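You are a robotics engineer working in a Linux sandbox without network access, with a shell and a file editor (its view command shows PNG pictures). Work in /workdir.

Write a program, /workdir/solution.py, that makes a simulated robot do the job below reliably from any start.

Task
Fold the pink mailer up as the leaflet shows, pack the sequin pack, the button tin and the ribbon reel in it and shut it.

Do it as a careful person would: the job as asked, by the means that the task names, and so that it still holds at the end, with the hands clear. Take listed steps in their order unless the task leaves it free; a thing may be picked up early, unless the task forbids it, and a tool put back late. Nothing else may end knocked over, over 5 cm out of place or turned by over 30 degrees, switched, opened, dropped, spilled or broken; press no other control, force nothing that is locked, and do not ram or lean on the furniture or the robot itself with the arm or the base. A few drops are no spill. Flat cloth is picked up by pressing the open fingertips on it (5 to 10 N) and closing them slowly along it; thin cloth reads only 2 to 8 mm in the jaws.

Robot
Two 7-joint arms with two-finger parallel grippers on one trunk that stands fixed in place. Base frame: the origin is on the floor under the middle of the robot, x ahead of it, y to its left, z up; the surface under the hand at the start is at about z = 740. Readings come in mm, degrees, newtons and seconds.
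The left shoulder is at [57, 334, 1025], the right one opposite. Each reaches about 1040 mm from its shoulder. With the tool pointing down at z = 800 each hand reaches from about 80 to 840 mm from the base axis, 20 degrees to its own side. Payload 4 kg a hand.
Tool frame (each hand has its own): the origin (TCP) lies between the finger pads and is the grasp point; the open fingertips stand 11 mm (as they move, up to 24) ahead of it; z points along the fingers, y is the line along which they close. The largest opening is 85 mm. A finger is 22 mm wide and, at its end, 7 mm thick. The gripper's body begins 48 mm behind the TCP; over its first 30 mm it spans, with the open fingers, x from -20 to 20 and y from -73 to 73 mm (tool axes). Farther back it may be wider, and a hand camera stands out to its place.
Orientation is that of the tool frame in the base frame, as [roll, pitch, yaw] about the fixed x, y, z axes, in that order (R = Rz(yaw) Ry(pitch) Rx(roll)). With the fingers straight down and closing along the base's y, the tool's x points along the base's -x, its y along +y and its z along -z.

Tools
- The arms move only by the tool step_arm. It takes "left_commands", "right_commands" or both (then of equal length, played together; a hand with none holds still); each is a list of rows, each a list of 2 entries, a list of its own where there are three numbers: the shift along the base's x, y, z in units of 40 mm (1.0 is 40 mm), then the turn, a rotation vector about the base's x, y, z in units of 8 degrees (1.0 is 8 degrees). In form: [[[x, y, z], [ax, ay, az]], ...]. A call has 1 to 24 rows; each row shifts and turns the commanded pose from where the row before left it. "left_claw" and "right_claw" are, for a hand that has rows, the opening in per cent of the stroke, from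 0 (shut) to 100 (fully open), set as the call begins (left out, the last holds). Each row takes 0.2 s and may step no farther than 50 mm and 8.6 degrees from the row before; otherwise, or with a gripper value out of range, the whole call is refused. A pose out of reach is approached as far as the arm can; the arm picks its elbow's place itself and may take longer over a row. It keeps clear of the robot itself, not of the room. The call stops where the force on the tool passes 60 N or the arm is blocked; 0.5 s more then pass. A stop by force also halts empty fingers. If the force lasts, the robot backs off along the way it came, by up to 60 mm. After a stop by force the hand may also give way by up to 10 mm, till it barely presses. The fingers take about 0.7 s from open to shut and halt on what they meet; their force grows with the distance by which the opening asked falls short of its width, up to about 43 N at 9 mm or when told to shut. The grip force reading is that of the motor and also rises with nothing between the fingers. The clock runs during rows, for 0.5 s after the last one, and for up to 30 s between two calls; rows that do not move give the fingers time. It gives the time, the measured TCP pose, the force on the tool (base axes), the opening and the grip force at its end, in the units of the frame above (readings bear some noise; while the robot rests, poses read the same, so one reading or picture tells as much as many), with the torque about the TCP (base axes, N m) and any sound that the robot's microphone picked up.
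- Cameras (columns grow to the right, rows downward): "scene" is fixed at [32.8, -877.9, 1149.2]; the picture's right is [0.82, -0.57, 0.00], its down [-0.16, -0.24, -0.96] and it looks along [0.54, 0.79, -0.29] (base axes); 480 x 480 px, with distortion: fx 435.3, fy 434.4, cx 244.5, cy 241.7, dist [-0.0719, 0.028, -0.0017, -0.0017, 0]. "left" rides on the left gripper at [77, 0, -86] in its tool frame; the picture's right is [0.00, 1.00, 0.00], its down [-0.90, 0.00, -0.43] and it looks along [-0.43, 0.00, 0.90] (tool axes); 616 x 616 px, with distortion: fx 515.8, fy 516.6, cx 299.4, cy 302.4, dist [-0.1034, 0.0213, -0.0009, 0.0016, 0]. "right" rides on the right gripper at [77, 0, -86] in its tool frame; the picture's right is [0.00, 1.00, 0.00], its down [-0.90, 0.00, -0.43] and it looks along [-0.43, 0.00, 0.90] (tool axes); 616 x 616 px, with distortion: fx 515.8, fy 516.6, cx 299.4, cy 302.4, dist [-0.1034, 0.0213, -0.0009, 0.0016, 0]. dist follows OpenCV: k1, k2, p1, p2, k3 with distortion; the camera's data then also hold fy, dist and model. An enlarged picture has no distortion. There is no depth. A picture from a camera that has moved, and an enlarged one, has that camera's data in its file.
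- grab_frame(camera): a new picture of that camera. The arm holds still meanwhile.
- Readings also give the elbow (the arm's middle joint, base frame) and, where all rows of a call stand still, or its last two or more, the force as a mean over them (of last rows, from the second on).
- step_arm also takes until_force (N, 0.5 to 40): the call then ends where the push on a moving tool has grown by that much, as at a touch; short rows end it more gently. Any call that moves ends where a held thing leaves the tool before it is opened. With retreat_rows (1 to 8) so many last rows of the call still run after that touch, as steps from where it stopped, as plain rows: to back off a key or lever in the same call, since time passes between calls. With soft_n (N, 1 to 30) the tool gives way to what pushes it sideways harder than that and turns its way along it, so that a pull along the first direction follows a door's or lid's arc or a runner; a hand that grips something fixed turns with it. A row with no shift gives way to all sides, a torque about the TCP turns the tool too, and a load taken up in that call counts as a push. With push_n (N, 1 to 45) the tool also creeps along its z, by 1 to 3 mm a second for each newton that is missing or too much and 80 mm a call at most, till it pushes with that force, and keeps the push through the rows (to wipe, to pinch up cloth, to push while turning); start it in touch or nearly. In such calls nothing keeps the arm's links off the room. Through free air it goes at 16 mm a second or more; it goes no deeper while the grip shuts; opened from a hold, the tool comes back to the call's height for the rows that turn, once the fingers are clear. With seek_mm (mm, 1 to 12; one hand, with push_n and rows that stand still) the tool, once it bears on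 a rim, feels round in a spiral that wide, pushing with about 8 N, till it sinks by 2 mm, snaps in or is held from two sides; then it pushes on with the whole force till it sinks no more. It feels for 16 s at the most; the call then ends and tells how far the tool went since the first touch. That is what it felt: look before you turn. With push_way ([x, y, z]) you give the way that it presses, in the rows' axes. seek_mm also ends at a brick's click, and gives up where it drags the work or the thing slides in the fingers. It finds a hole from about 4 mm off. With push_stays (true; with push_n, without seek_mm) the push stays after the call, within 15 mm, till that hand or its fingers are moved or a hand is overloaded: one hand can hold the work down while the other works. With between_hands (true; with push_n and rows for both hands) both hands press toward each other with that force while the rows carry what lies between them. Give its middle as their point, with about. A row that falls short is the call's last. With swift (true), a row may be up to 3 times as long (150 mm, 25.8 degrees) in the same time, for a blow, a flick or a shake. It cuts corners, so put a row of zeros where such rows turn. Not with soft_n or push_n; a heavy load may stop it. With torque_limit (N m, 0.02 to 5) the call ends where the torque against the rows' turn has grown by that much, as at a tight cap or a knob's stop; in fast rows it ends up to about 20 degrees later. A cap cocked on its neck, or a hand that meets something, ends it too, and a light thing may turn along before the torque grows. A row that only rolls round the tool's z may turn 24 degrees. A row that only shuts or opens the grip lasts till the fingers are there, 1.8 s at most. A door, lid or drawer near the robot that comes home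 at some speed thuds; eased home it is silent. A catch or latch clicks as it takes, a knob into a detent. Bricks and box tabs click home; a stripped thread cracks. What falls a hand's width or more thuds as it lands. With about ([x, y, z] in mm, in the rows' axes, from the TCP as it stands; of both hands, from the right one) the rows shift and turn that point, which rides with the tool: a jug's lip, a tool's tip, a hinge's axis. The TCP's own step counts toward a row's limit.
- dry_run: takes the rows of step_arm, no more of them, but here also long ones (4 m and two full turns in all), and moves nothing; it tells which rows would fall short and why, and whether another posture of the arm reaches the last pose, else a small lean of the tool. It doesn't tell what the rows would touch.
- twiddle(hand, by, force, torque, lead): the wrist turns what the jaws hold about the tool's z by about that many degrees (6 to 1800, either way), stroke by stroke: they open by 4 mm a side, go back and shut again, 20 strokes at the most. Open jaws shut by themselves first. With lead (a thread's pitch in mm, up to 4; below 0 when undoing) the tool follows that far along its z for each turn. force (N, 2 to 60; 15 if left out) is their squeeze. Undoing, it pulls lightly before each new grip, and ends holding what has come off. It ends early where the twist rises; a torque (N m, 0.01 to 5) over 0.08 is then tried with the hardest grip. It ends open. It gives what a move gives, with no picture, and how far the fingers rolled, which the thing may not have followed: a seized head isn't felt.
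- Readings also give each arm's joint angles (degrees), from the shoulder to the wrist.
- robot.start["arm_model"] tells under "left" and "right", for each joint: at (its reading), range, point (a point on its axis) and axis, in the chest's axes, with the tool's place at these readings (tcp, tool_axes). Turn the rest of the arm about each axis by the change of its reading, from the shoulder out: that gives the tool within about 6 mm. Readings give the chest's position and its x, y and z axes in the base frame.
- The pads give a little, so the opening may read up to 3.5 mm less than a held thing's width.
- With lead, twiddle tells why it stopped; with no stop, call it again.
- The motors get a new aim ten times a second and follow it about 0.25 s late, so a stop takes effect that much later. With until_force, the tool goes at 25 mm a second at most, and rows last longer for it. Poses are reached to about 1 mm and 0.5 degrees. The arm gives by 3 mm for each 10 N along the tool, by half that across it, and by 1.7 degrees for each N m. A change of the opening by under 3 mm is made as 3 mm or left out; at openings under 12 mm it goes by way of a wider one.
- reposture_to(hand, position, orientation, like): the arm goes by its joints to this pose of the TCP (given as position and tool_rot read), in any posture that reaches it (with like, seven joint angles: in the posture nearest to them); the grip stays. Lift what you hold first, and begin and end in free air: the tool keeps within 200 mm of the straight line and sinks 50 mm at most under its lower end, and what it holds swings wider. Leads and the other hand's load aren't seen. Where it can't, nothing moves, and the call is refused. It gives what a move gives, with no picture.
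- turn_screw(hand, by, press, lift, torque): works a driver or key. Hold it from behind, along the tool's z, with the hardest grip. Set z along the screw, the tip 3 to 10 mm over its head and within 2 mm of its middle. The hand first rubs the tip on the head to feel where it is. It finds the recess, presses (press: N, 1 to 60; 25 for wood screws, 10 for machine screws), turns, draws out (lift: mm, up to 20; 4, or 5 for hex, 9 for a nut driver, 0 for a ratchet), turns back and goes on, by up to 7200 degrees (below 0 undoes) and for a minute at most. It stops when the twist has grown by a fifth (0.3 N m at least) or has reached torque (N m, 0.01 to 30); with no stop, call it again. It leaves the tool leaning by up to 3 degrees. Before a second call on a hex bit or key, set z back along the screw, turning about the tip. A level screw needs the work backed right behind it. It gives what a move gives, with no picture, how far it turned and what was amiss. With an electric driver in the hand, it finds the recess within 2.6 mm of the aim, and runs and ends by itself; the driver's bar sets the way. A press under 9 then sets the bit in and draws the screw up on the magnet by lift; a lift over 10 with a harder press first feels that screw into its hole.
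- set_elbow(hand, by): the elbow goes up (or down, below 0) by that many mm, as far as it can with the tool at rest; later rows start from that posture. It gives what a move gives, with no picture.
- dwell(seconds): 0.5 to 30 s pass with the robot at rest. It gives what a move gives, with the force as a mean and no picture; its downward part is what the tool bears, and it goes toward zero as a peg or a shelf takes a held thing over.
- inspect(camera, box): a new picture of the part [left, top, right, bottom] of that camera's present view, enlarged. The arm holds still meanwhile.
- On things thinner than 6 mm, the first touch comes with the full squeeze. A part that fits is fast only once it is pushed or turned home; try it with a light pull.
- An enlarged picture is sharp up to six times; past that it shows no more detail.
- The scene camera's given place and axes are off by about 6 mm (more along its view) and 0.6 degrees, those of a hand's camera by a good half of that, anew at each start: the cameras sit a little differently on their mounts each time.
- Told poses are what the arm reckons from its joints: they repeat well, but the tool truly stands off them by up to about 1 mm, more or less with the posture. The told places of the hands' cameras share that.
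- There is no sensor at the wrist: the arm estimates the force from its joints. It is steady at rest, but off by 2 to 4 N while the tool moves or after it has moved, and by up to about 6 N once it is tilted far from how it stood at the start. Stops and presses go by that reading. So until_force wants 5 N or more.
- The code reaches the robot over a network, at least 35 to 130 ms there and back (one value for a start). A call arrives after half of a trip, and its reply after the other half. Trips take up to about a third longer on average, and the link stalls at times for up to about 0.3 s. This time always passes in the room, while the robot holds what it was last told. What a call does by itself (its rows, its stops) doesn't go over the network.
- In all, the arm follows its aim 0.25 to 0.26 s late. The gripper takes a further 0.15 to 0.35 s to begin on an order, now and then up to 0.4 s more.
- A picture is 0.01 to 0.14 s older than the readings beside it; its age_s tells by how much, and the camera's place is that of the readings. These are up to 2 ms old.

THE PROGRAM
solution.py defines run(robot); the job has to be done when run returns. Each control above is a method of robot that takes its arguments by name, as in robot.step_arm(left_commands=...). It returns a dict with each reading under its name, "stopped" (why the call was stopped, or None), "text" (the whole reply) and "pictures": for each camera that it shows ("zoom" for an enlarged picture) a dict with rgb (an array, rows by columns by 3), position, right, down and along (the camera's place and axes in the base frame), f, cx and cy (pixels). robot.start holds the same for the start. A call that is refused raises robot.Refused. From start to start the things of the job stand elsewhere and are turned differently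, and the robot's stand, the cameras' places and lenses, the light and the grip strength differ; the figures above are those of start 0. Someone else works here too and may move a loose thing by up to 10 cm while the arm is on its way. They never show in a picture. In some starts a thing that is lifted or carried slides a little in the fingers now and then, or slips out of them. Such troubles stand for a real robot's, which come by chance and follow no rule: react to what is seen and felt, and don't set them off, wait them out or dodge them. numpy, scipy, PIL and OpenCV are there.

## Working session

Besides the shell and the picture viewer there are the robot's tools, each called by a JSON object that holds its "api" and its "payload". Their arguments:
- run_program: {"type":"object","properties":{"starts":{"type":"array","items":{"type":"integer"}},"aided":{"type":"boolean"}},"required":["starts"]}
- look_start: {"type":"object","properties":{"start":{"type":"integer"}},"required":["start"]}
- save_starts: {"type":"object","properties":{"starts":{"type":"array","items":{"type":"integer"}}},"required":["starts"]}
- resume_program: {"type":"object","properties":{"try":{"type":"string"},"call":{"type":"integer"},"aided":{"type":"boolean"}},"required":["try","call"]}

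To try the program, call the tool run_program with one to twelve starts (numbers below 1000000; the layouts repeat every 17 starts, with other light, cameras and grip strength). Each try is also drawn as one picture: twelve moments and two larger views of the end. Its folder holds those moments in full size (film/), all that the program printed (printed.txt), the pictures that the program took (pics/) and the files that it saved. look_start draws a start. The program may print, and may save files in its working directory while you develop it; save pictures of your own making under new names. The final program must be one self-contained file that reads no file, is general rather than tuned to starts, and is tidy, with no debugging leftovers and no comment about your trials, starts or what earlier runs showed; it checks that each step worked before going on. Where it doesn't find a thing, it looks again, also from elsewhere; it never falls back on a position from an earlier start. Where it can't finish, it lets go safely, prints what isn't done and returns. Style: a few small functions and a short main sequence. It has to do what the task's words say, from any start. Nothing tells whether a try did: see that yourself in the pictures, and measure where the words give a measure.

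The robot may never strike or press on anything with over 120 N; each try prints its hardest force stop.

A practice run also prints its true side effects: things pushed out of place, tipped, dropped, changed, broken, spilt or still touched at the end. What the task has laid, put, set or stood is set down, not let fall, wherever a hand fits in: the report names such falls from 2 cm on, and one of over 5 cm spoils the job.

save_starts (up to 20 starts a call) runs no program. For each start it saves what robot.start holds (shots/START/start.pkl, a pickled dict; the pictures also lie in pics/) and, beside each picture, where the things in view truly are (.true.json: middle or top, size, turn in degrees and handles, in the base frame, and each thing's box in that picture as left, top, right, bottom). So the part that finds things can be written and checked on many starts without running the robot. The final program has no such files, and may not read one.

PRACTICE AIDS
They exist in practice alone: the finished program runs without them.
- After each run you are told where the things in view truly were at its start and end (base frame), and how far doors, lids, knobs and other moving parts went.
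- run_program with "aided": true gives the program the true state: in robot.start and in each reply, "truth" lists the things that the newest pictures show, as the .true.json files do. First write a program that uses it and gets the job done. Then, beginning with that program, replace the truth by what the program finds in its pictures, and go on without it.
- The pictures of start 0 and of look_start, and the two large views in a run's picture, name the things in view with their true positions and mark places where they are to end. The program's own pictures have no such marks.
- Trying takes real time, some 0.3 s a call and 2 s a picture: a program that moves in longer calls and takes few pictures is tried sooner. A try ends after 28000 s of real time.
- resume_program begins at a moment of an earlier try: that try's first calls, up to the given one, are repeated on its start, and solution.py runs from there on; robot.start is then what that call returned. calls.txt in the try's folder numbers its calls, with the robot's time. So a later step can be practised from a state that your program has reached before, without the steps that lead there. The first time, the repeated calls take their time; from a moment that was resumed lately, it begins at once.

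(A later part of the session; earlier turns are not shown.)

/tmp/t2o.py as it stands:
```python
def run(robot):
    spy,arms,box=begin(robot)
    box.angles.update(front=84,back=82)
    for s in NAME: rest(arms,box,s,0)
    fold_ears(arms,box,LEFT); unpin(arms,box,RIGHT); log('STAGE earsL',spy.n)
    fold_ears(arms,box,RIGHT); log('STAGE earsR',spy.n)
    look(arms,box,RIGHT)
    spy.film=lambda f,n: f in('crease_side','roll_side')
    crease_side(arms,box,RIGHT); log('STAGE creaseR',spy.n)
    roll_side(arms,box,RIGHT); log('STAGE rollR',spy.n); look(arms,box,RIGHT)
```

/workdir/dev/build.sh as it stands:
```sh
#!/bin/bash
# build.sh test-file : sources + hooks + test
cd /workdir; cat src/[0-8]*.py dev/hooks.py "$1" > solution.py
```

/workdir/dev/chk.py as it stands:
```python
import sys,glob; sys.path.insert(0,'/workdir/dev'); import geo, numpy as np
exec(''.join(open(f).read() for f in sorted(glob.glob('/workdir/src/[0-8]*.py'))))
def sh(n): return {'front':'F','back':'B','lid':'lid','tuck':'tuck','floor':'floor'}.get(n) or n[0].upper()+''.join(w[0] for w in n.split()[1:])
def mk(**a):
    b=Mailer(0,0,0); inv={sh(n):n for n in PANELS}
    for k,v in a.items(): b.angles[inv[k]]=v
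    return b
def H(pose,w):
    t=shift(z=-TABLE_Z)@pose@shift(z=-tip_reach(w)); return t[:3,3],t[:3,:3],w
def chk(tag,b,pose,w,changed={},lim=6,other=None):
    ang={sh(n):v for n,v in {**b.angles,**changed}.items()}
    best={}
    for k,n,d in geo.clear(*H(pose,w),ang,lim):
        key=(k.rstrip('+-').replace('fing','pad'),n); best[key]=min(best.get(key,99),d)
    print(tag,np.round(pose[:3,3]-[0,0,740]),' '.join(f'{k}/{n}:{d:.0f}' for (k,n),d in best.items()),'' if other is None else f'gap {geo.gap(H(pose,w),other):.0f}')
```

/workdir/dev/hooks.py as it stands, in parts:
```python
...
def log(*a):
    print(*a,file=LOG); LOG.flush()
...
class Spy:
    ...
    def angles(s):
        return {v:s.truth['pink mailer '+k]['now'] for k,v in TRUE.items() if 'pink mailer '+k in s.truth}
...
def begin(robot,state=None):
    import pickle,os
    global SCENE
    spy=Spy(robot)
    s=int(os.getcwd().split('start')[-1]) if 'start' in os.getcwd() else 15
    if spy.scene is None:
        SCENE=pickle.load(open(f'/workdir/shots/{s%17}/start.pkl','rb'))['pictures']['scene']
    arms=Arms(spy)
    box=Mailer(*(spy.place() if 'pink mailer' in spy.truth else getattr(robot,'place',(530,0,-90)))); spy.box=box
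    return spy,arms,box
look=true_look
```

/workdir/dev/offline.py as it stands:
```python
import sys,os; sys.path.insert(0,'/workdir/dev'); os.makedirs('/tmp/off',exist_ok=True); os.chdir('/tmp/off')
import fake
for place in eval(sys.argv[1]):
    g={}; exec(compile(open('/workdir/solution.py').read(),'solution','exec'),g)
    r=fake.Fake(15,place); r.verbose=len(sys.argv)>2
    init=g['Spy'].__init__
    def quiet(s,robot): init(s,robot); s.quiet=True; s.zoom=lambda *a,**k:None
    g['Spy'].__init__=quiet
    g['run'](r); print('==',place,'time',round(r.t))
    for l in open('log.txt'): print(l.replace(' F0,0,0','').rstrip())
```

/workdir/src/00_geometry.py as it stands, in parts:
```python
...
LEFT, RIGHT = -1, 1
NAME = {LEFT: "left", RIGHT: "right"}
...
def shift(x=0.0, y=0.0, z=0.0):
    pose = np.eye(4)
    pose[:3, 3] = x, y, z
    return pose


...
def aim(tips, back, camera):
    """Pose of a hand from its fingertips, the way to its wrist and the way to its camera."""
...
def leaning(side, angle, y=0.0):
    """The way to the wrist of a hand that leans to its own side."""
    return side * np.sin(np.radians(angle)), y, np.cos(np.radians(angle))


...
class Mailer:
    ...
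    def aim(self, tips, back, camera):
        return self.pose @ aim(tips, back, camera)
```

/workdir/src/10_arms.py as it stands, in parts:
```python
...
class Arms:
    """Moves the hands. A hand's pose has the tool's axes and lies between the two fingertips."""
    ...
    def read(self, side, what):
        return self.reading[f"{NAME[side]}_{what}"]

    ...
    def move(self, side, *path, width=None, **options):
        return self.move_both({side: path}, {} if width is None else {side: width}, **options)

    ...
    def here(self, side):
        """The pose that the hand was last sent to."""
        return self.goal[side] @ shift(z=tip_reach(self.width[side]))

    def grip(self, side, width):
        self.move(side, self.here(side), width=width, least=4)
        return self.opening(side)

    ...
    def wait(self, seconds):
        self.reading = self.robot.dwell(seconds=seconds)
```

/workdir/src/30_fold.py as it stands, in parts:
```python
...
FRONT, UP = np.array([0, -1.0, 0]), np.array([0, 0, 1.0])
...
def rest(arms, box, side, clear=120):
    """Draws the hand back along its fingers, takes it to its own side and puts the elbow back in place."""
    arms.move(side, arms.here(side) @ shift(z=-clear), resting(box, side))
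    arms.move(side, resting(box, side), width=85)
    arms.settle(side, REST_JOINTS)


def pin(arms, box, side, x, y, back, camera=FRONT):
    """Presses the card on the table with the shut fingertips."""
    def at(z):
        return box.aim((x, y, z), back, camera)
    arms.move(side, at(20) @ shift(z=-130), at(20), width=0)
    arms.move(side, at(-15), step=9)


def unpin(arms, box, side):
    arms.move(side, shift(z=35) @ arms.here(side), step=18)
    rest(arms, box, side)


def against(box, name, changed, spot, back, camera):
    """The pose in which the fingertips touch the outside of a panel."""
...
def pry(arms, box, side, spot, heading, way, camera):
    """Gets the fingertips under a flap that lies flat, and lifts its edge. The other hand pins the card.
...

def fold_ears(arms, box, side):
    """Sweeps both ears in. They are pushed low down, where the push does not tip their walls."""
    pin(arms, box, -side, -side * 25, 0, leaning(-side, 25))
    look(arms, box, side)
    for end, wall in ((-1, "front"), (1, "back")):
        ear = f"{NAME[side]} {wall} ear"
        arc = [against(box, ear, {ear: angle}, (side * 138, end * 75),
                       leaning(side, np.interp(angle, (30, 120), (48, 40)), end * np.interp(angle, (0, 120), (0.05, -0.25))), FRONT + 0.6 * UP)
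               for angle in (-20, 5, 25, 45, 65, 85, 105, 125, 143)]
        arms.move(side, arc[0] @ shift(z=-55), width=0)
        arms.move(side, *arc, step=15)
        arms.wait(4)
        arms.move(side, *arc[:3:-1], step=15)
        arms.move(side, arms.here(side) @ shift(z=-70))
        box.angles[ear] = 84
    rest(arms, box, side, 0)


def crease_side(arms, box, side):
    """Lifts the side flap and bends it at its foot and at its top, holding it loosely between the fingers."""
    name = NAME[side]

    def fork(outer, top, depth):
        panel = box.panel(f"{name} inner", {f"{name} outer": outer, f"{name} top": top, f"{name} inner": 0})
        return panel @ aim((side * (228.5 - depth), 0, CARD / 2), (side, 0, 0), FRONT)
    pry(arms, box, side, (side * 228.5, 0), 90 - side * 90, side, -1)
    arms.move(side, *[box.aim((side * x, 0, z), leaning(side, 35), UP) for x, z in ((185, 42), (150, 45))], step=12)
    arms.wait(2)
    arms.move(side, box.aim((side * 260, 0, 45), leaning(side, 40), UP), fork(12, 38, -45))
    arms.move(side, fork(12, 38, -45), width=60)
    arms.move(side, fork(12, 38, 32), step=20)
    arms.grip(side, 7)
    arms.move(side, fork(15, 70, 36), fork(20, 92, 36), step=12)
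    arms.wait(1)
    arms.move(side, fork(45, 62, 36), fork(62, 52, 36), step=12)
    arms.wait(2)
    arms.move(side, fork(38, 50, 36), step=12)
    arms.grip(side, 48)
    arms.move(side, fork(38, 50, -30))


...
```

View /workdir/dev/a.png

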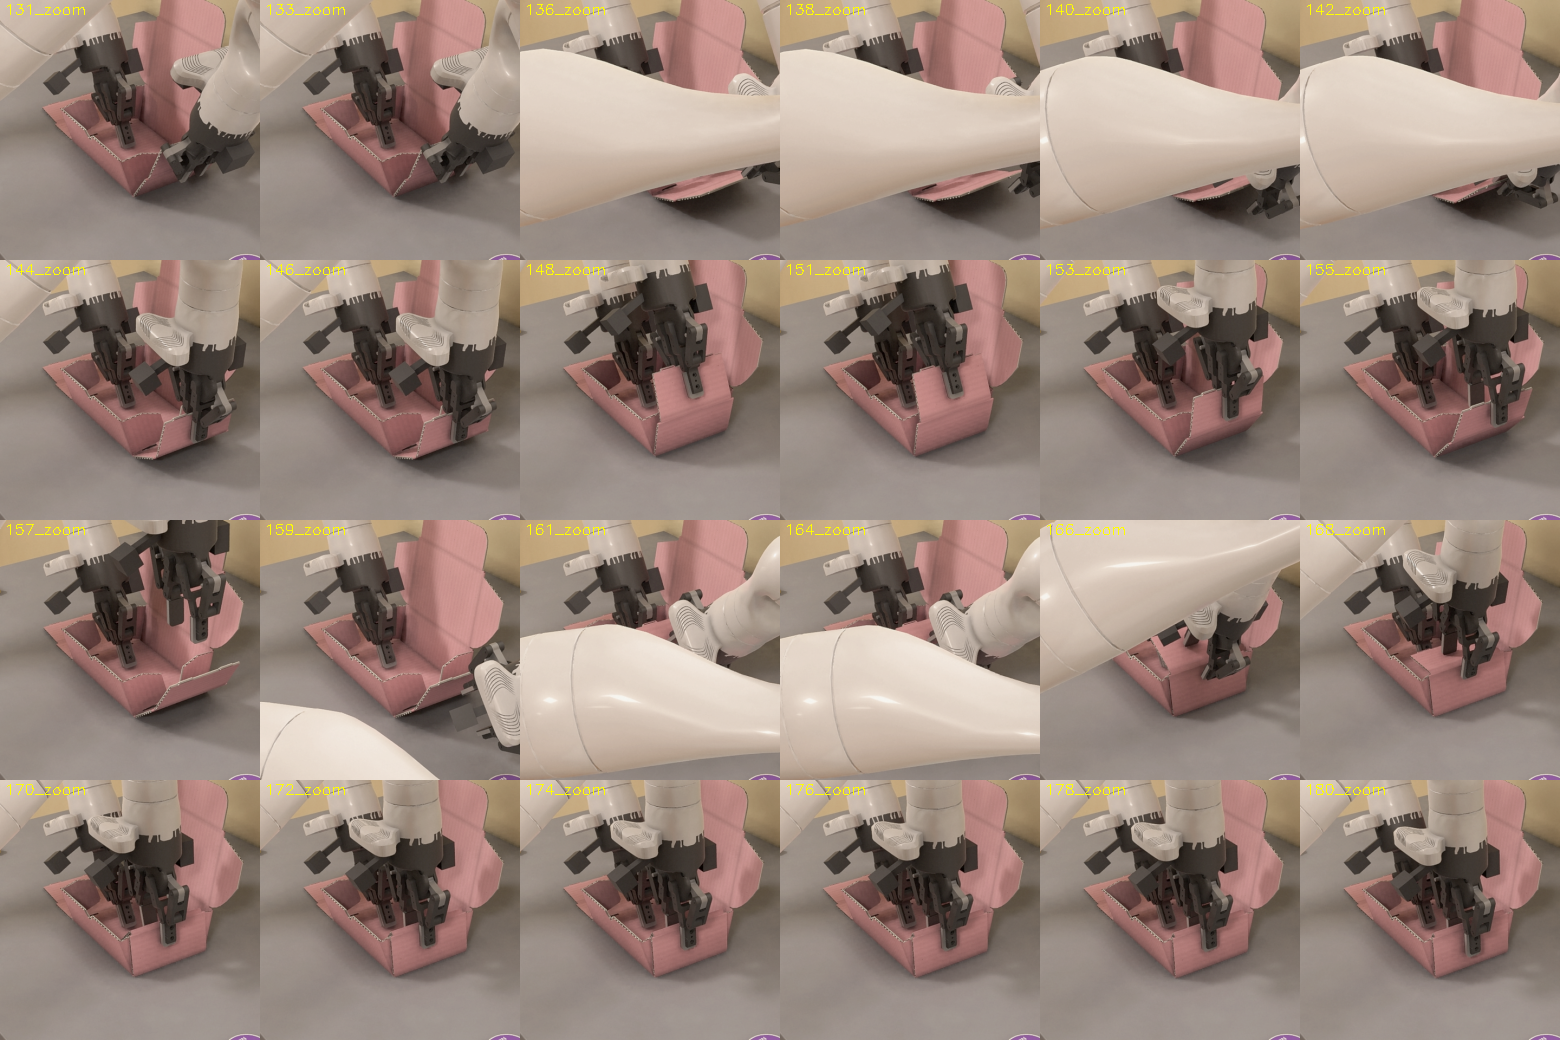

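```bash
cd /workdir && tail -7 runs/015_start15/log.txt | cut -c1-200; ls runs/015_start15/pics | tail -3; python3 - <<'EOF'
import cv2,glob,numpy as np
a=cv2.imread(sorted(glob.glob('/workdir/runs/015_start15/pics/*right.png'))[-1]); b=cv2.imread(sorted(glob.glob('/workdir/runs/015_start15/pics/*right.png'))[-2])
cv2.imwrite('/workdir/dev/a.png',np.hstack([b,a]))
EOF
```

```text
89 roll_side t258 M539,-5,741,-93,0 Ri=111
91 roll_side t260 r(91,-4,27) F-3,1,7 w41.2 M539,-6,741,-93,0 F=77 B=77 Rt=39 Ri=109
93 rest t264 r(225,-20,201) F1,-1,-1 M538,-11,741,-93,0 Lbe=78 Rfe=83 Rbe=80
94 rest t265 r(225,-20,200) F2,-0,1 w85.1 
95 rest t266 r(224,-20,200) F0,-1,-0 
STAGE rollR 95
96 look 
180_zoom.png
185_right.json
185_right.png
```

View /workdir/dev/a.png

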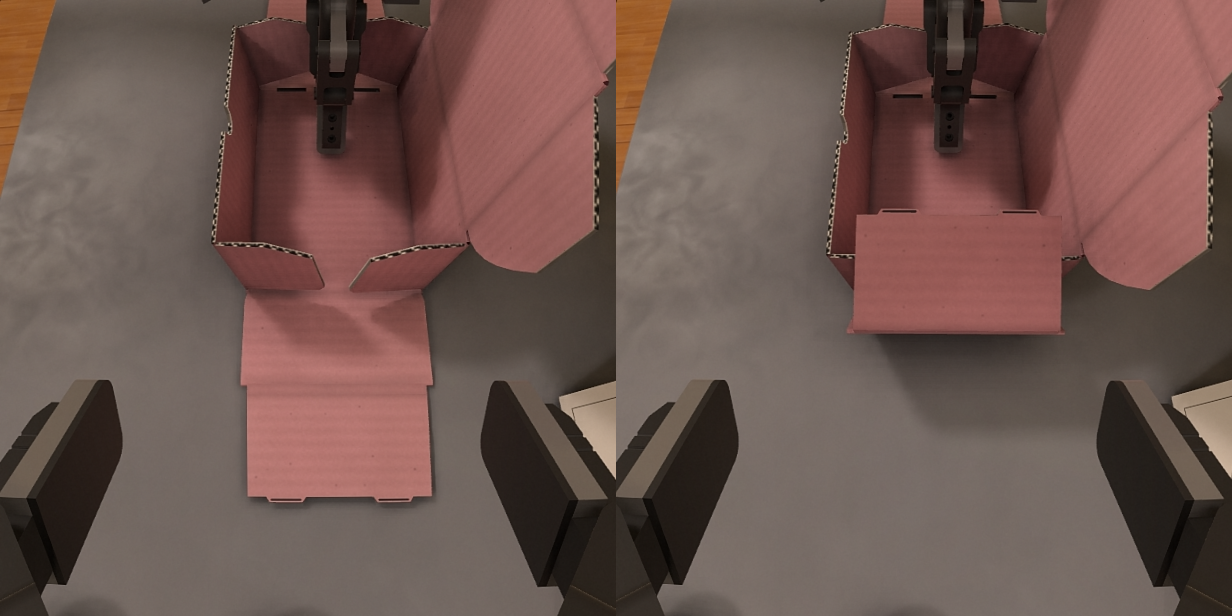

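```bash
cd /workdir && python3 - <<'EOF'
s=open('src/30_fold.py').read()
i=s.index('def crease_side')
s=s[:i]+'''def right_walls(arms, box, side):
    """Nudges the front and the back wall upright, so that their ears sink to the height of the side walls."""
    arms.move(side, *[box.aim((side * x, y, z), leaning(side, 50), UP) for x, y, z in
                      ((150, -90, 100), (82, -88, 50))], width=0)
    arms.move(side, box.aim((side * 82, -63, 50), leaning(side, 50), UP), step=8)
    arms.move(side, *[box.aim((side * x, y, z), leaning(side, lean), UP) for x, y, z, lean in
                      ((82, -88, 50, 50), (185, -60, 130, 50), (185, 115, 145, 65), (122, 115, 135, 65))])
    arms.move(side, box.aim((side * 122, 48, 135), leaning(side, 65), UP), step=12)
    arms.move(side, *[box.aim((side * x, y, z), leaning(side, 65), UP) for x, y, z in ((122, 100, 135), (185, 100, 150))], step=20)


def raise_side(arms, box, side):
    """Lifts the side flap and stands it against the ears."""
    outer = f"{NAME[side]} outer"
    pry(arms, box, side, (side * 228.5, 0), 90 - side * 90, side, -1)
    arms.move(side, box.aim((side * 170, 0, 36), leaning(side, 40), UP),
              *[against(box, outer, {outer: angle}, (side * 145, 0), leaning(side, 40), UP) for angle in (50, 70, 88)], step=12)
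    arms.wait(2)
    arms.move(side, box.aim((side * 230, 0, 50), leaning(side, 45), UP))


def roll_side(arms, box, side):
    """Rolls the side flap over the ears with one finger outside and one inside, and pinches its tabs home."""
    def astride(x, z, lean, width):
        return box.aim((side * x, -5, z), leaning(side, lean), FRONT) @ shift(y=side * width / 2)
    arms.move(side, astride(235, 35, 52, 48), width=48)
    arms.move(side, astride(160, 35, 52, 48), astride(125, 45, 52, 48), astride(102, 53, 52, 48), step=12)
    arms.move(side, astride(102, 52, 35, 48), step=8)
    arms.move(side, astride(102, 50, 15, 48), step=8)
    arms.move(side, astride(102, 35, 0, 48), step=8)
    for z, width in ((28, 35), (23, 22)):
        arms.move(side, astride(102, z, 0, width), width=width)
    arms.move(side, astride(100, 21, 0, 10), width=0)
    arms.wait(1)
    arms.move(side, astride(100, 15, 0, 10), step=2)
    arms.grip(side, 40)
    rest(arms, box, side)
'''
open('src/30_fold.py','w').write(s)
h=open('dev/hooks.py').read()
h=h.replace("    arms=Arms(spy)\n","    arms=Arms(spy)\n    for sd in NAME:\n        fz=arms.read(sd,'force')[2]\n        if fz>15: arms.goal[sd]=shift(z=-18)@arms.goal[sd]\n")
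open('dev/hooks.py','w').write(h)
EOF
cat > dev/t2.py <<'EOF'
def run(robot):
    spy,arms,box=begin(robot)
    look(arms,box,RIGHT)
    right_walls(arms,box,RIGHT); rest(arms,box,RIGHT,0); look(arms,box,RIGHT); log('STAGE nudge',spy.n)
    raise_side(arms,box,RIGHT); log('STAGE raiseR',spy.n)
    roll_side(arms,box,RIGHT); log('STAGE rollR',spy.n); look(arms,box,RIGHT)
EOF
cat > /tmp/e2.py <<'EOF'
exec(open('/workdir/dev/chk.py').read())
side=1
hold=H(mk().aim((-25,0,3),leaning(-1,25),FRONT),0)
box=mk(F=77,B=76,Rfe=82,Rbe=82,Lfe=82,Lbe=82)
for x,y,z,l,ch in ((82,-88,50,50,{}),(82,-63,50,50,{'front':92}),(185,-60,130,50,{}),(185,70,145,60,{}),(185,115,145,65,{}),(122,115,135,65,{}),(122,48,135,65,{'back':92,'lid':8}),(122,100,135,65,{'back':83})):
    chk((x,y,z),box,box.aim((x,y,z),leaning(side,l),UP),0,ch,12,hold)
EOF
python3 /tmp/e2.py; sed 's/    look(arms,box,RIGHT)$/    for s in NAME: rest(arms,box,s,0)/' dev/t2.py > /tmp/t2o.py; dev/build.sh /tmp/t2o.py; python3 dev/offline.py "[(500,120,-90),(538,-2,-93),(520,130,-90)]" | cut -c1-150; dev/build.sh dev/t2.py; grep -n grab runs/015_start15/calls.txt | tail -3
```

```text
(82, -88, 50) [ 82. -88.  50.] pad/F:1 pad/Rfe:2 gap inf
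(82, -63, 50) [ 82. -63.  50.] pad/F:-1 pad/Rfe:-1 gap inf
(185, -60, 130) [185. -60. 130.]  gap inf
(185, 70, 145) [185.  70. 145.]  gap inf
(185, 115, 145) [185. 115. 145.]  gap inf
(122, 115, 135) [122. 115. 135.] pad/Rw:4 link/Rw:12 gap inf
(122, 48, 135) [122.  48. 135.] pad/Rw:-1 link/Rw:10 gap inf
(122, 100, 135) [122. 100. 135.] pad/Rw:8 link/Rw:11 gap inf
== (500, 120, -90) time 64
STAGE nudge 14
STAGE raiseR 23
STAGE rollR 37
== (538, -2, -93) time 64
STAGE nudge 14
STAGE raiseR 23
24 roll_side t45 r(220,-5,54) w48.0  right j7=7
25 roll_side t48 r(87,-5,72)  right j7=8
STAGE rollR 37
== (520, 130, -90) time 64
STAGE nudge 14
STAGE raiseR 23
STAGE rollR 37
79:79 173.6 s grab_frame
93:93 206.1 s grab_frame
151:151 266.0 s grab_frame
```

```bash
cd /workdir && sed -i 's/((150, -90, 100), (82, -88, 50))/((150, -100, 100), (82, -100, 50))/; s/((82, -88, 50, 50), (185, -60, 130, 50), (185, 115, 145, 65), (122, 115, 135, 65))/((82, -88, 50, 50), (185, -60, 130, 50), (185, 125, 145, 65), (122, 125, 135, 65))/' src/30_fold.py && dev/build.sh dev/t2.py
```

```text
(no output)
```

{"api": "resume_program", "payload": {"try": "015_start15", "call": 93, "aided": true}}

```text
start 15: the program ran to its end; ended at 268 s after 34 calls; force stops 0; side effects: trim mailer is still touched; picture: runs/016_start15/film.png
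truly, at the start (base frame, mm): pink mailer middle [530.0, -3.0, 741.0], turned -94.0 degrees; sequin pack middle [460.0, 423.0, 748.0], turned 19.0 degrees; pink mailer inside top [534.0, -4.0, 743.0], turned -94.0 degrees; button tin middle [371.0, -319.0, 748.0], turned 6.0 degrees; ribbon reel middle [487.0, -328.0, 748.0], turned 5.0 degrees; pink mailer left inner wall middle [544.0, 195.0, 741.0], turned to 0.0 degrees (shut 90.0, open 0.0); pink mailer left wall top middle [542.0, 161.0, 741.0], turned to 0.0 degrees (shut 90.0, open 0.0); pink mailer left outer wall middle [539.0, 126.0, 741.0], turned to -0.0 degrees (shut 90.0, open 0.0); pink mailer left front ear middle [450.0, 124.0, 741.0], turned to -0.0 degrees (shut 90.0, open 0.0); pink mailer left back ear middle [627.0, 111.0, 741.0], turned to 0.0 degrees (shut 90.0, open 0.0); pink mailer right inner wall middle [516.0, -202.0, 741.0], turned to 0.0 degrees (shut 90.0, open 0.0); pink mailer front wall middle [440.0, 3.0, 741.0], turned to 0.0 degrees (shut 90.0, open 0.0); pink mailer right wall top middle [518.0, -168.0, 741.0], turned to 0.0 degrees (shut 90.0, open 0.0); pink mailer right outer wall middle [521.0, -133.0, 741.0], turned to -0.0 degrees (shut 90.0, open 0.0); pink mailer left lid wing middle [717.0, 94.0, 741.0], turned to 0.0 degrees (shut 90.0, open 0.0); pink mailer right front ear middle [432.0, -118.0, 741.0], turned to -0.0 degrees (shut 90.0, open 0.0)
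truly, at the end (base frame, mm): pink mailer middle [545.0, -17.0, 741.0], turned -88.0 degrees; pink mailer inside top [549.0, -17.0, 743.0], turned -88.0 degrees; button tin middle [371.0, -319.0, 748.0], turned 6.0 degrees; ribbon reel middle [487.0, -328.0, 748.0], turned 5.0 degrees; pink mailer left front ear middle [504.0, 82.0, 775.0], turned to 78.9 degrees (shut 90.0, open 0.0); pink mailer left back ear middle [588.0, 85.0, 779.0], turned to 77.1 degrees (shut 90.0, open 0.0); pink mailer front wall middle [481.0, -19.0, 772.0], turned to 81.2 degrees (shut 90.0, open 0.0); pink mailer left outer wall middle [541.0, 113.0, 742.0], turned to 0.7 degrees (shut 90.0, open 0.0); pink mailer back wall middle [615.0, -15.0, 771.0], turned to 68.6 degrees (shut 90.0, open 0.0); pink mailer left wall top middle [540.0, 148.0, 742.0], turned to 0.0 degrees (shut 90.0, open 0.0); pink mailer lid middle [648.0, -14.0, 854.0], turned to -0.3 degrees (shut 90.0, open 0.0); pink mailer left lid wing middle [643.0, 96.0, 855.0], turned to 5.1 degrees (shut 90.0, open 0.0); pink mailer left inner wall middle [539.0, 182.0, 743.0], turned to 0.0 degrees (shut 90.0, open 0.0); pink mailer right front ear middle [510.0, -116.0, 775.0], turned to 82.9 degrees (shut 90.0, open 0.0); pink mailer right back ear middle [594.0, -115.0, 779.0], turned to 80.2 degrees (shut 90.0, open 0.0); pink mailer right inner wall middle [548.0, -135.0, 820.0], turned to 55.6 degrees (shut 90.0, open 0.0)
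truly, parts that move: pink mailer left inner wall turns from 90 (shut) to 0 (open) degrees: 0 at the start, 0 to 0 on the way, 0 at the end; pink mailer left wall top turns from 90 (shut) to 0 (open) degrees: 0 at the start, -0.1 to 0 on the way, 0 at the end; pink mailer left outer wall turns from 90 (shut) to 0 (open) degrees: -0 at the start, -0 to 0.7 on the way, 0.7 at the end; pink mailer left front ear turns from 90 (shut) to 0 (open) degrees: -0 at the start, -6.4 to 143.4 on the way, 78.9 at the end; pink mailer left back ear turns from 90 (shut) to 0 (open) degrees: 0 at the start, -3.1 to 139.3 on the way, 77.1 at the end; pink mailer right inner wall turns from 90 (shut) to 0 (open) degrees: 0 at the start, 0 to 98.1 on the way, 55.6 at the end; pink mailer front wall turns from 90 (shut) to 0 (open) degrees: 0 at the start, 0 to 85.4 on the way, 81.2 at the end; pink mailer right wall top turns from 90 (shut) to 0 (open) degrees: 0 at the start, 0 to 50.1 on the way, 25.1 at the end
```

```bash
cd /workdir && cut -c1-230 runs/016_start15/log.txt
```

```text
1 look M538,-2,741,-93,0 F=77 B=76 lid=1 Lw=5 Lfe=81 Lbe=80 Rfe=83 Rbe=80
2 right_walls t209 l(-25,0,3) F-7,-8,34 r(81,-98,51) F2,-2,1 w0.0 Rt=1
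3 right_walls t210 l(-24,4,3) F-3,-0,30 r(81,-67,52) F4,-7,3 M543,-3,741,-90,0 F=85 B=73 Lfe=79
4 right_walls t213 r(131,130,136) F13,2,5 M544,-2,741,-89,0 F=84 Lbe=78 Rw=-2
5 right_walls t216 r(122,49,135) F1,-1,1 lid=-0 Rw=21
6 right_walls t218 r(184,100,150) F1,-1,0 B=68 Rw=19
7 rest t220 r(224,-21,200) F1,-0,1 
8 rest t221 r(220,-20,197) F0,1,-0 w70.3 
9 rest t222 r(225,-20,200) F1,1,0 
10 look 
STAGE nudge 10
11 pry t224 r(254,-0,20) F-1,-0,-1 w19.9 
12 pry t225 r(246,-1,0) F1,-0,2 
13 pry t226 r(241,-0,0) F12,1,2 
14 pry t228 r(240,-1,10) F13,0,1 Rt=5 Ri=5
15 pry t230 r(232,1,8) F8,1,3 Rt=10 Ri=9
16 pry t232 r(211,0,32) F1,1,-1 Rt=11 Ro=17
17 raise_side t235 r(110,0,48) F2,-0,-0 F=83 Rt=7 Ri=2 Ro=88 Rfe=89 Rbe=89
18 raise_side t237 
19 raise_side t239 r(230,0,51) F1,0,0 Ro=45 Rfe=83 Rbe=80
STAGE raiseR 19
20 roll_side t241 r(220,-5,54) F3,-0,1 w47.9 
21 roll_side t245 r(88,-4,73) F5,0,0 F=81 Lbe=77 Rt=23 Ri=12 Ro=93 Rfe=114 Rbe=99
22 roll_side t246 r(82,-5,67) F4,-1,4 Rt=47 Ri=13 Rbe=104
23 roll_side t247 r(77,-5,60) F1,-0,5 Rt=50 Ri=39 Rfe=112
24 roll_side t249 r(77,-5,42) F2,0,8 Rt=31 Ri=89 Ro=90 Rfe=90 Rbe=92
25 roll_side t250 r(78,-5,39) F-5,1,10 w54.3 Rt=28 Ri=95 Ro=89 Rbe=89
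26 roll_side t250 r(78,-5,36) F-14,2,8 w55.7 Rt=26 Ri=98
27 roll_side t252 l(-24,0,4) F-1,-1,3 r(81,-5,34) F0,1,3 w56.3 M544,-5,741,-89,0 Rt=25 stopped in row 1 (right hand): the held thing left the tool; the commanded pose is now the measured one
28 roll_side t253 
29 roll_side t256 r(93,-5,21) F-4,-2,4 M545,-17,741,-88,0 Rt=27 Ri=95
30 roll_side t263 r(93,-5,20) F-3,-2,4 w60.5 
31 rest t264 r(96,-4,95) F0,-0,-1 Rt=25 Ri=57 Ro=54 Rfe=83 Rbe=80 stopped in row 3 (right hand): the held thing left the tool; the commanded pose is now the measured one
32 rest t267 r(226,-19,200) F2,-2,0 w85.1 Ri=56
33 rest t268 r(224,-20,200) F2,-1,0 
STAGE rollR 33
34 look 
```

```bash
cd /workdir && cat > /tmp/e3.py <<'EOF'
exec(open('/workdir/dev/chk.py').read())
side=1
box=mk(F=88,B=88,Rfe=82,Rbe=82,Lfe=82,Lbe=82)
def astride(x, z, lean, width):
    return box.aim((side * x, -5, z), leaning(side, lean), FRONT) @ shift(y=side * width / 2)
W=[H(astride(*a),a[3]) for a in ((102,50,20,48),(102,28,15,48),(102,25,10,35),(102,22,4,22),(100,20,0,10))]
for x,y,l,yl,cam in ((-25,0,25,0,FRONT),(-10,0,25,0,FRONT),(-10,0,20,0,FRONT),(0,0,25,0,FRONT),(-15,0,15,0,FRONT),(10,0,25,0,FRONT),(-25,-10,25,0,FRONT+UP*2),(-20,-10,25,0,FRONT+UP*1),(-20,-5,25,0,FRONT-UP*2),(-25,-10,25,0,-UP)):
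    p=box.aim((x,y,3),leaning(-1,l,yl),cam)
    chk((x,y,l,tuple(cam)),box,p,0,{},20); print('     ',[round(min(geo.gap(H(p,0),w),99)) for w in W])
EOF
python3 /tmp/e3.py | sed 's/np.float64//g; s/pad\/floor:[-0-9]*//'
```

```text
(-25, 0, 25, ((0.0), (-1.0), (0.0))) [-25.   0.   3.]  link/Lbe:-1 link/Lfe:-1 palm/Lbe:11 palm/Lfe:11 box/lid:7 box/Lw:7 
      [47, 44, 46, 42, 39]
(-10, 0, 25, ((0.0), (-1.0), (0.0))) [-10.   0.   3.]  link/Lbe:1 link/Lfe:1 palm/Lbe:18 palm/Lfe:18 box/lid:7 box/Lw:8 
      [32, 29, 31, 28, 24]
(-10, 0, 20, ((0.0), (-1.0), (0.0))) [-10.   0.   3.]  link/Lbe:9 link/Lfe:9 box/lid:7 box/Lw:15 
      [24, 20, 23, 20, 16]
(0, 0, 25, ((0.0), (-1.0), (0.0))) [0. 0. 3.]  link/Lbe:10 link/Lfe:10 box/lid:7 box/Lw:14 
      [23, 19, 21, 18, 14]
(-15, 0, 15, ((0.0), (-1.0), (0.0))) [-15.   0.   3.]  link/Lbe:14 link/Lfe:14 box/lid:7 
      [22, 16, 20, 17, 14]
(10, 0, 25, ((0.0), (-1.0), (0.0))) [10.  0.  3.]  link/Lbe:18 link/Lfe:18 box/lid:7 
      [13, 9, 12, 9, 5]
(-25, -10, 25, ((0.0), (-1.0), (2.0))) [-25. -10.   3.]  link/floor:20 link/F:1 link/Lfe:-1 palm/F:16 palm/Lfe:8 box/lid:19 box/Lbe:17 box/Lw:19 
      [57, 50, 55, 50, 48]
(-20, -10, 25, ((0.0), (-1.0), (1.0))) [-20. -10.   3.]  link/floor:19 link/F:15 link/Lfe:-1 palm/F:19 palm/Lfe:11 box/lid:15 box/Lbe:19 box/Lw:16 
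      [43, 39, 42, 38, 35]
(-20, -5, 25, ((0.0), (-1.0), (-2.0))) [-20.  -5.   3.]  link/floor:20 link/B:16 link/lid:16 link/Lbe:-1 link/Lw:16 link/F:17 palm/Lbe:16 box/lid:15 cam/F:14 cam/Lfe:16 
      [50, 43, 50, 46, 44]
(-25, -10, 25, ((-0.0), (-0.0), (-1.0))) [-25. -10.   3.] pad/table:-2  link/B:13 link/lid:10 link/Lw:15 link/F:-1 palm/F:16 
      [60, 57, 57, 53, 53]
```

```bash
cd /workdir && python3 - <<'EOF'
s=open('src/30_fold.py').read()
i=s.index('def fold_ears'); j=s.index('def right_walls')
s=s[:i]+'''def pin_floor(arms, box, side):
    pin(arms, box, side, side * 11, -3, leaning(side, 17, -0.06))


def fold_ears(arms, box, side):
    """Sweeps both ears in. They are pushed low down, where the push does not tip their walls."""
    for end, wall in ((-1, "front"), (1, "back")):
        ear = f"{NAME[side]} {wall} ear"

        def at(angle, wall_angle):
            back = leaning(side, np.interp(angle, (30, 120), (48, 40)), end * np.interp(angle, (0, 120), (0.05, -0.25)))
            return against(box, ear, {ear: angle, wall: wall_angle}, (side * 138, end * 75), back, FRONT + 0.6 * UP)
        arc = [at(angle, np.interp(angle, (45, 143), (box.angles[wall], 86))) for angle in (-20, 5, 25, 45, 65, 85, 105, 125, 143)]
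        arms.move(side, arc[0] @ shift(z=-55), width=0)
        arms.move(side, *arc, step=15)
        arms.wait(4)
        arms.move(side, at(125, 89), at(105, 92), at(85, 94), at(65, 94), step=15)
        arms.move(side, arms.here(side) @ shift(z=-70))
        box.angles[ear] = 84
    rest(arms, box, side, 0)


'''+s[j:]
s=s.replace('''    arms.move(side, astride(102, 50, 15, 48), step=8)
    arms.move(side, astride(102, 35, 0, 48), step=8)
    for z, width in ((28, 35), (23, 22)):
        arms.move(side, astride(102, z, 0, width), width=width)
    arms.move(side, astride(100, 21, 0, 10), width=0)
''','''    arms.move(side, astride(102, 50, 20, 48), step=8)
    arms.move(side, astride(102, 28, 15, 48), step=8)
    for z, lean, width in ((25, 10, 35), (22, 4, 22)):
        arms.move(side, astride(102, z, lean, width), width=width)
    arms.move(side, astride(100, 21, 0, 10), width=0)
''')
s=s.replace("((122, 100, 135), (185, 100, 150))","((122, 110, 135), (185, 110, 150))").replace("(side * 122, 48, 135)","(side * 122, 60, 135)").replace("(side * 82, -63, 50)","(side * 82, -69, 50)")
open('src/30_fold.py','w').write(s)
EOF
cat > dev/t2.py <<'EOF'
def run(robot):
    spy,arms,box=begin(robot)
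    look(arms,box,LEFT)
    pin_floor(arms,box,RIGHT); look(arms,box,LEFT); fold_ears(arms,box,LEFT); look(arms,box,LEFT); unpin(arms,box,RIGHT); log('STAGE earsL',spy.n)
    pin_floor(arms,box,LEFT); look(arms,box,RIGHT); fold_ears(arms,box,RIGHT); look(arms,box,RIGHT); log('STAGE earsR',spy.n)
    if box.angles['front']<83 or box.angles['back']<81:
        right_walls(arms,box,RIGHT); rest(arms,box,RIGHT,0); look(arms,box,RIGHT); log('STAGE nudge',spy.n)
    raise_side(arms,box,RIGHT); log('STAGE raiseR',spy.n)
    roll_side(arms,box,RIGHT); log('STAGE rollR',spy.n); look(arms,box,RIGHT)
EOF
dev/build.sh dev/t2.py
```

```text
(no output)
```

{"api": "resume_program", "payload": {"try": "014_start15", "call": 55, "aided": true}}

```text
start 15: the program ran to its end; ended at 263 s after 72 calls; force stops 0; side effects: trim mailer is still touched; picture: runs/017_start15/film.png
truly, at the start (base frame, mm): pink mailer middle [530.0, -3.0, 741.0], turned -94.0 degrees; sequin pack middle [460.0, 423.0, 748.0], turned 19.0 degrees; pink mailer inside top [534.0, -4.0, 743.0], turned -94.0 degrees; button tin middle [371.0, -319.0, 748.0], turned 6.0 degrees; ribbon reel middle [487.0, -328.0, 748.0], turned 5.0 degrees; pink mailer left inner wall middle [544.0, 195.0, 741.0], turned to 0.0 degrees (shut 90.0, open 0.0); pink mailer left wall top middle [542.0, 161.0, 741.0], turned to 0.0 degrees (shut 90.0, open 0.0); pink mailer left outer wall middle [539.0, 126.0, 741.0], turned to -0.0 degrees (shut 90.0, open 0.0); pink mailer left front ear middle [450.0, 124.0, 741.0], turned to -0.0 degrees (shut 90.0, open 0.0); pink mailer left back ear middle [627.0, 111.0, 741.0], turned to 0.0 degrees (shut 90.0, open 0.0); pink mailer right inner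 wall middle [516.0, -202.0, 741.0], turned to 0.0 degrees (shut 90.0, open 0.0); pink mailer front wall middle [440.0, 3.0, 741.0], turned to 0.0 degrees (shut 90.0, open 0.0); pink mailer right wall top middle [518.0, -168.0, 741.0], turned to 0.0 degrees (shut 90.0, open 0.0); pink mailer right outer wall middle [521.0, -133.0, 741.0], turned to -0.0 degrees (shut 90.0, open 0.0); pink mailer left lid wing middle [717.0, 94.0, 741.0], turned to 0.0 degrees (shut 90.0, open 0.0); pink mailer right front ear middle [432.0, -118.0, 741.0], turned to -0.0 degrees (shut 90.0, open 0.0)
truly, at the end (base frame, mm): pink mailer middle [540.0, -1.0, 741.0], turned -92.0 degrees; sequin pack middle [460.0, 423.0, 748.0], turned 19.0 degrees; pink mailer inside top [544.0, -2.0, 743.0], turned -92.0 degrees; button tin middle [371.0, -319.0, 748.0], turned 6.0 degrees; ribbon reel middle [487.0, -328.0, 748.0], turned 5.0 degrees; pink mailer front wall middle [476.0, 1.0, 772.0], turned to 80.8 degrees (shut 90.0, open 0.0); pink mailer back wall middle [604.0, -4.0, 773.0], turned to 80.6 degrees (shut 90.0, open 0.0); pink mailer left front ear middle [506.0, 99.0, 775.0], turned to 81.5 degrees (shut 90.0, open 0.0); pink mailer left back ear middle [583.0, 97.0, 775.0], turned to 78.3 degrees (shut 90.0, open 0.0); pink mailer left outer wall middle [545.0, 128.0, 742.0], turned to 0.3 degrees (shut 90.0, open 0.0); pink mailer right front ear middle [497.0, -99.0, 775.0], turned to 81.5 degrees (shut 90.0, open 0.0); pink mailer right back ear middle [574.0, -103.0, 775.0], turned to 79.6 degrees (shut 90.0, open 0.0); pink mailer lid middle [617.0, -5.0, 861.0], turned to 1.1 degrees (shut 90.0, open 0.0); pink mailer right outer wall middle [535.0, -120.0, 766.0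], turned to 51.3 degrees (shut 90.0, open 0.0); pink mailer right inner wall middle [535.0, -114.0, 814.0], turned to 65.3 degrees (shut 90.0, open 0.0); pink mailer left wall top middle [547.0, 163.0, 742.0], turned to -0.0 degrees (shut 90.0, open 0.0)
truly, parts that move: pink mailer left inner wall turns from 90 (shut) to 0 (open) degrees: 0 at the start, 0 to 0 on the way, -0 at the end; pink mailer left wall top turns from 90 (shut) to 0 (open) degrees: 0 at the start, 0 to 0 on the way, -0 at the end; pink mailer left outer wall turns from 90 (shut) to 0 (open) degrees: -0 at the start, -0 to 0.4 on the way, 0.3 at the end; pink mailer left front ear turns from 90 (shut) to 0 (open) degrees: -0 at the start, -6.4 to 142.1 on the way, 81.5 at the end; pink mailer left back ear turns from 90 (shut) to 0 (open) degrees: 0 at the start, -3.1 to 137.4 on the way, 78.3 at the end; pink mailer right inner wall turns from 90 (shut) to 0 (open) degrees: 0 at the start, 0 to 115.4 on the way, 65.3 at the end; pink mailer front wall turns from 90 (shut) to 0 (open) degrees: 0 at the start, 0 to 92.3 on the way, 80.8 at the end; pink mailer right wall top turns from 90 (shut) to 0 (open) degrees: 0 at the start, 0 to 65.2 on the way, 50.9 at the end
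```

```bash
cd /workdir && grep -E "=|STAGE|roll_side" runs/017_start15/log.txt | cut -c1-200
```

```text
1 look M536,-2,742,-93,0 Lw=5 Lfe=-6 Lbe=-3 Rt=1 Rfe=-6 Rbe=-3
2 pin t128 l(-223,-12,200) F0,1,1 r(13,-2,20) F1,0,0 w0.0 F=84 B=82 lid=1
6 fold_ears t135 l(-67,-26,20) F-0,1,1 F=82 Lfe=142
8 fold_ears t141 l(-120,-23,15) F0,1,-1 Lfe=82
11 fold_ears t148 l(-67,26,21) F-1,-1,1 B=79 Lbe=137
13 fold_ears t156 l(-123,23,15) F1,-0,0 Lbe=78
STAGE earsL 22
27 fold_ears t181 r(67,-25,19) F1,1,2 F=84 Rfe=142
28 fold_ears t186 M537,-2,741,-93,0 F=83
29 fold_ears t187 r(120,-22,15) F1,1,2 F=82 Rfe=82
32 fold_ears t194 r(66,26,19) F1,-1,0 B=81 Rbe=139
34 fold_ears t200 r(123,24,15) F1,-1,0 Rbe=80
STAGE earsR 39
41 right_walls t209 r(83,-70,50) F1,-4,1 F=92
42 right_walls t212 r(122,125,135) F2,-0,0 F=84
43 right_walls t214 r(122,60,135) F2,2,1 B=92 lid=3 Rw=6
44 right_walls t216 r(185,110,151) F2,-1,1 B=83 lid=1 Rw=1
STAGE nudge 48
52 pry t226 r(240,-1,10) F12,3,1 Rt=5 Ri=5
53 pry t228 r(232,1,8) F7,2,3 Rt=8 Ri=7 Ro=3
54 pry t230 r(213,-1,32) F3,-0,0 Rt=11 Ri=10 Ro=16
55 raise_side t233 l(-11,-1,3) F-6,-5,30 r(111,-0,47) F3,-0,1 M539,0,741,-92,0 F=82 B=79 Rt=8 Ri=2 Ro=85 Rfe=89 Rbe=88
57 raise_side t238 r(230,0,50) F2,-0,-1 M539,0,741,-92,0 Ro=44 Rfe=82 Rbe=80
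STAGE raiseR 57
58 roll_side t241 r(221,-6,55) F0,-0,0 w48.7 
59 roll_side t245 r(89,-6,73) F5,0,-0 F=80 B=77 Rt=24 Ri=11 Ro=93 Rfe=106 Rbe=102
60 roll_side t246 r(83,-6,67) F4,-1,3 Rt=48 Ri=13
61 roll_side t247 r(80,-6,60) F2,-2,4 Rt=65 Ri=21 Rbe=104
62 roll_side t248 r(79,-6,36) F1,1,1 Rt=56 Ri=72 Ro=88 Rfe=89 Rbe=90
63 roll_side t249 r(82,-6,30) F-3,0,0 w36.1 M539,-1,741,-92,0 Rt=51 Ri=93 Rbe=89
64 roll_side t250 r(85,-6,27) F-8,-1,5 w26.9 B=78 Rt=47 Ri=107
65 roll_side t252 r(88,-6,26) F-9,1,5 w22.7 M540,-1,741,-92,0 Ri=113 Ro=90
66 roll_side t253 B=79 Rt=49 Ri=114
67 roll_side t254 r(90,-6,24) F-4,-4,14 Rt=53 Ri=115
68 roll_side t257 r(95,-6,16) F-1,-2,1 w40.9 B=80 Rt=51 Ri=112
69 rest t260 r(225,-21,200) F0,-1,1 Ri=65 Ro=51 Rfe=82 Rbe=80
STAGE rollR 71
```

```bash
cd /workdir && python3 - <<'EOF'
s=open('src/30_fold.py').read()
i=s.index('def right_walls'); j=s.index('def raise_side')
s=s[:i]+'''def hold_walls(arms, box, side):
    """Pinches the tips of both ears and draws them down to the floor, which sets their walls upright."""
    def at(x, z):
        return box.aim((side * x, 5, z), (0, -0.46, 1), FRONT)
    arms.move(side, shift(z=35) @ arms.here(side), step=18)
    arms.move(side, shift(z=55) @ arms.here(side), at(101, 90), width=34)
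    look(arms, box, -side)
    arms.move(side, at(101, 19), step=20)
    arms.move(side, at(97, 19), width=0, least=5)
    arms.move(side, at(96, 7), at(96, -3), step=3)


'''+s[j:]
s=s.replace("    arms.grip(side, 40)\n    rest(arms, box, side)\n","    arms.grip(side, 40)\n    rest(arms, box, side)\n")
open('src/30_fold.py','w').write(s)
EOF
cat > dev/t2.py <<'EOF'
def run(robot):
    spy,arms,box=begin(robot)
    look(arms,box,RIGHT)
    hold_walls(arms,box,LEFT); log('STAGE hold',spy.n); look(arms,box,LEFT); look(arms,box,RIGHT)
    roll_side(arms,box,RIGHT); log('STAGE rollR',spy.n); look(arms,box,RIGHT)
    arms.grip(LEFT,34); arms.move(LEFT,shift(z=100)@arms.here(LEFT)); rest(arms,box,LEFT,0); look(arms,box,LEFT)
EOF
cat > /tmp/e2.py <<'EOF'
exec(open('/workdir/dev/chk.py').read())
side=-1
for x,z,w,F,B in ((101,90,34,80,77),(101,50,34,80,77),(101,19,34,80,77),(97,19,3,80,77),(96,7.6,3,90,90)):
    box=mk(F=F,B=B,Rfe=82,Rbe=82,Lfe=82 if w>3 else 89,Lbe=80 if w>3 else 89,Ro=45)
    chk((x,z),box,box.aim((side * x, 5, z), (0, -0.46, 1), FRONT),w,{},12)
EOF
python3 /tmp/e2.py; sed 's/    look(arms,box,RIGHT)$/    for s in NAME: rest(arms,box,s,0)\n    pin_floor(arms,box,LEFT)/' dev/t2.py > /tmp/t2o.py; dev/build.sh /tmp/t2o.py; python3 dev/offline.py "[(500,120,-90),(538,-2,-93),(520,130,-90)]" | cut -c1-150; dev/build.sh dev/t2.py; sed -n '110,114p' runs/017_start15/calls.txt
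```

```text
(101, 90) [-101.    5.   90.]  
(101, 50) [-101.    5.   50.]  
(101, 19) [-101.    5.   19.] pad/Lo:11 pad/floor:11 link/Lfe:12 palm/Lfe:11 
(97, 19) [-97.   5.  19.] pad/floor:11 pad/Lo:11 pad/Lbe:-1 pad/Lfe:-1 link/Lfe:-0 palm/Lfe:12 
(96, 7.6) [-96.   5.   8.] pad/floor:0 pad/Lo:0 pad/Lbe:-0 pad/Lfe:-0 link/Lbe:3 link/Lfe:0 palm/Lfe:4 
== (500, 120, -90) time 54
11 hold_walls t21 l(-101,5,19)  left fast=26
STAGE hold 13
14 roll_side t28 r(220,-5,54) w48.0  right j7=6
15 roll_side t31 r(87,-5,72)  right j7=7
STAGE rollR 27
29 run t50 l(-96,5,97)  left fast=25
== (538, -2, -93) time 56
STAGE hold 13
14 roll_side t28 r(220,-5,54) w48.0  right j7=4
15 roll_side t32 r(87,-5,72)  right j7=5
STAGE rollR 27
== (520, 130, -90) time 54
STAGE hold 13
14 roll_side t28 r(220,-5,54) w48.0  right j7=7
15 roll_side t31 r(87,-5,72)  right j7=7
STAGE rollR 27
29 run t50 l(-96,5,97)  left fast=29
110 233.3 s step_arm
111 235.9 s dwell
112 237.8 s step_arm
113 241.3 s step_arm
114 244.6 s step_arm
```

{"api": "resume_program", "payload": {"try": "017_start15", "call": 112, "aided": true}}

```text
start 15: the program ran to its end; ended at 286 s after 30 calls; force stops 0; side effects: none; picture: runs/018_start15/film.png
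truly, at the start (base frame, mm): pink mailer middle [530.0, -3.0, 741.0], turned -94.0 degrees; sequin pack middle [460.0, 423.0, 748.0], turned 19.0 degrees; pink mailer inside top [534.0, -4.0, 743.0], turned -94.0 degrees; button tin middle [371.0, -319.0, 748.0], turned 6.0 degrees; ribbon reel middle [487.0, -328.0, 748.0], turned 5.0 degrees; pink mailer left inner wall middle [544.0, 195.0, 741.0], turned to 0.0 degrees (shut 90.0, open 0.0); pink mailer left wall top middle [542.0, 161.0, 741.0], turned to 0.0 degrees (shut 90.0, open 0.0); pink mailer left outer wall middle [539.0, 126.0, 741.0], turned to -0.0 degrees (shut 90.0, open 0.0); pink mailer left front ear middle [450.0, 124.0, 741.0], turned to -0.0 degrees (shut 90.0, open 0.0); pink mailer left back ear middle [627.0, 111.0, 741.0], turned to 0.0 degrees (shut 90.0, open 0.0); pink mailer right inner wall middle [516.0, -202.0, 741.0], turned to 0.0 degrees (shut 90.0, open 0.0); pink mailer front wall middle [440.0, 3.0, 741.0], turned to 0.0 degrees (shut 90.0, open 0.0); pink mailer right wall top middle [518.0, -168.0, 741.0], turned to 0.0 degrees (shut 90.0, open 0.0); pink mailer right outer wall middle [521.0, -133.0, 741.0], turned to -0.0 degrees (shut 90.0, open 0.0); pink mailer left lid wing middle [717.0, 94.0, 741.0], turned to 0.0 degrees (shut 90.0, open 0.0); pink mailer right front ear middle [432.0, -118.0, 741.0], turned to -0.0 degrees (shut 90.0, open 0.0)
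truly, at the end (base frame, mm): pink mailer middle [539.0, -1.0, 741.0], turned -92.0 degrees; sequin pack middle [460.0, 423.0, 748.0], turned 19.0 degrees; pink mailer inside top [543.0, -1.0, 743.0], turned -92.0 degrees; button tin middle [371.0, -319.0, 748.0], turned 6.0 degrees; ribbon reel middle [487.0, -328.0, 748.0], turned 5.0 degrees; pink mailer right inner wall middle [535.0, -129.0, 825.0], turned to 10.2 degrees (shut 90.0, open 0.0); pink mailer left lid wing middle [615.0, 107.0, 862.0], turned to 4.8 degrees (shut 90.0, open 0.0); pink mailer right lid wing middle [609.0, -114.0, 862.0], turned to 1.3 degrees (shut 90.0, open 0.0); pink mailer right wall top middle [535.0, -140.0, 793.0], turned to 49.6 degrees (shut 90.0, open 0.0); pink mailer left inner wall middle [546.0, 198.0, 742.0], turned to -0.0 degrees (shut 90.0, open 0.0); pink mailer right outer wall middle [535.0, -120.0, 765.0], turned to 49.1 degrees (shut 90.0, open 0.0); pink mailer left wall top middle [545.0, 164.0, 742.0], turned to 0.0 degrees (shut 90.0, open 0.0); pink mailer right front ear middle [500.0, -98.0, 774.0], turned to 81.7 degrees (shut 90.0, open 0.0); pink mailer left front ear middle [506.0, 99.0, 774.0], turned to 81.7 degrees (shut 90.0, open 0.0); pink mailer left back ear middle [580.0, 98.0, 775.0], turned to 78.5 degrees (shut 90.0, open 0.0); pink mailer right back ear middle [573.0, -101.0, 775.0], turned to 80.2 degrees (shut 90.0, open 0.0)
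truly, parts that move: pink mailer left inner wall turns from 90 (shut) to 0 (open) degrees: 0 at the start, 0 to 0 on the way, -0 at the end; pink mailer left wall top turns from 90 (shut) to 0 (open) degrees: 0 at the start, 0 to 0 on the way, 0 at the end; pink mailer left outer wall turns from 90 (shut) to 0 (open) degrees: -0 at the start, -0 to 0.8 on the way, 0.2 at the end; pink mailer left front ear turns from 90 (shut) to 0 (open) degrees: -0 at the start, -6.4 to 142.1 on the way, 81.7 at the end; pink mailer left back ear turns from 90 (shut) to 0 (open) degrees: 0 at the start, -3.1 to 137.4 on the way, 78.5 at the end; pink mailer right inner wall turns from 90 (shut) to 0 (open) degrees: 0 at the start, 0 to 23.6 on the way, 10.2 at the end; pink mailer front wall turns from 90 (shut) to 0 (open) degrees: 0 at the start, 0 to 92.3 on the way, 84.2 at the end; pink mailer right wall top turns from 90 (shut) to 0 (open) degrees: 0 at the start, 0 to 85.4 on the way, 49.6 at the end
```

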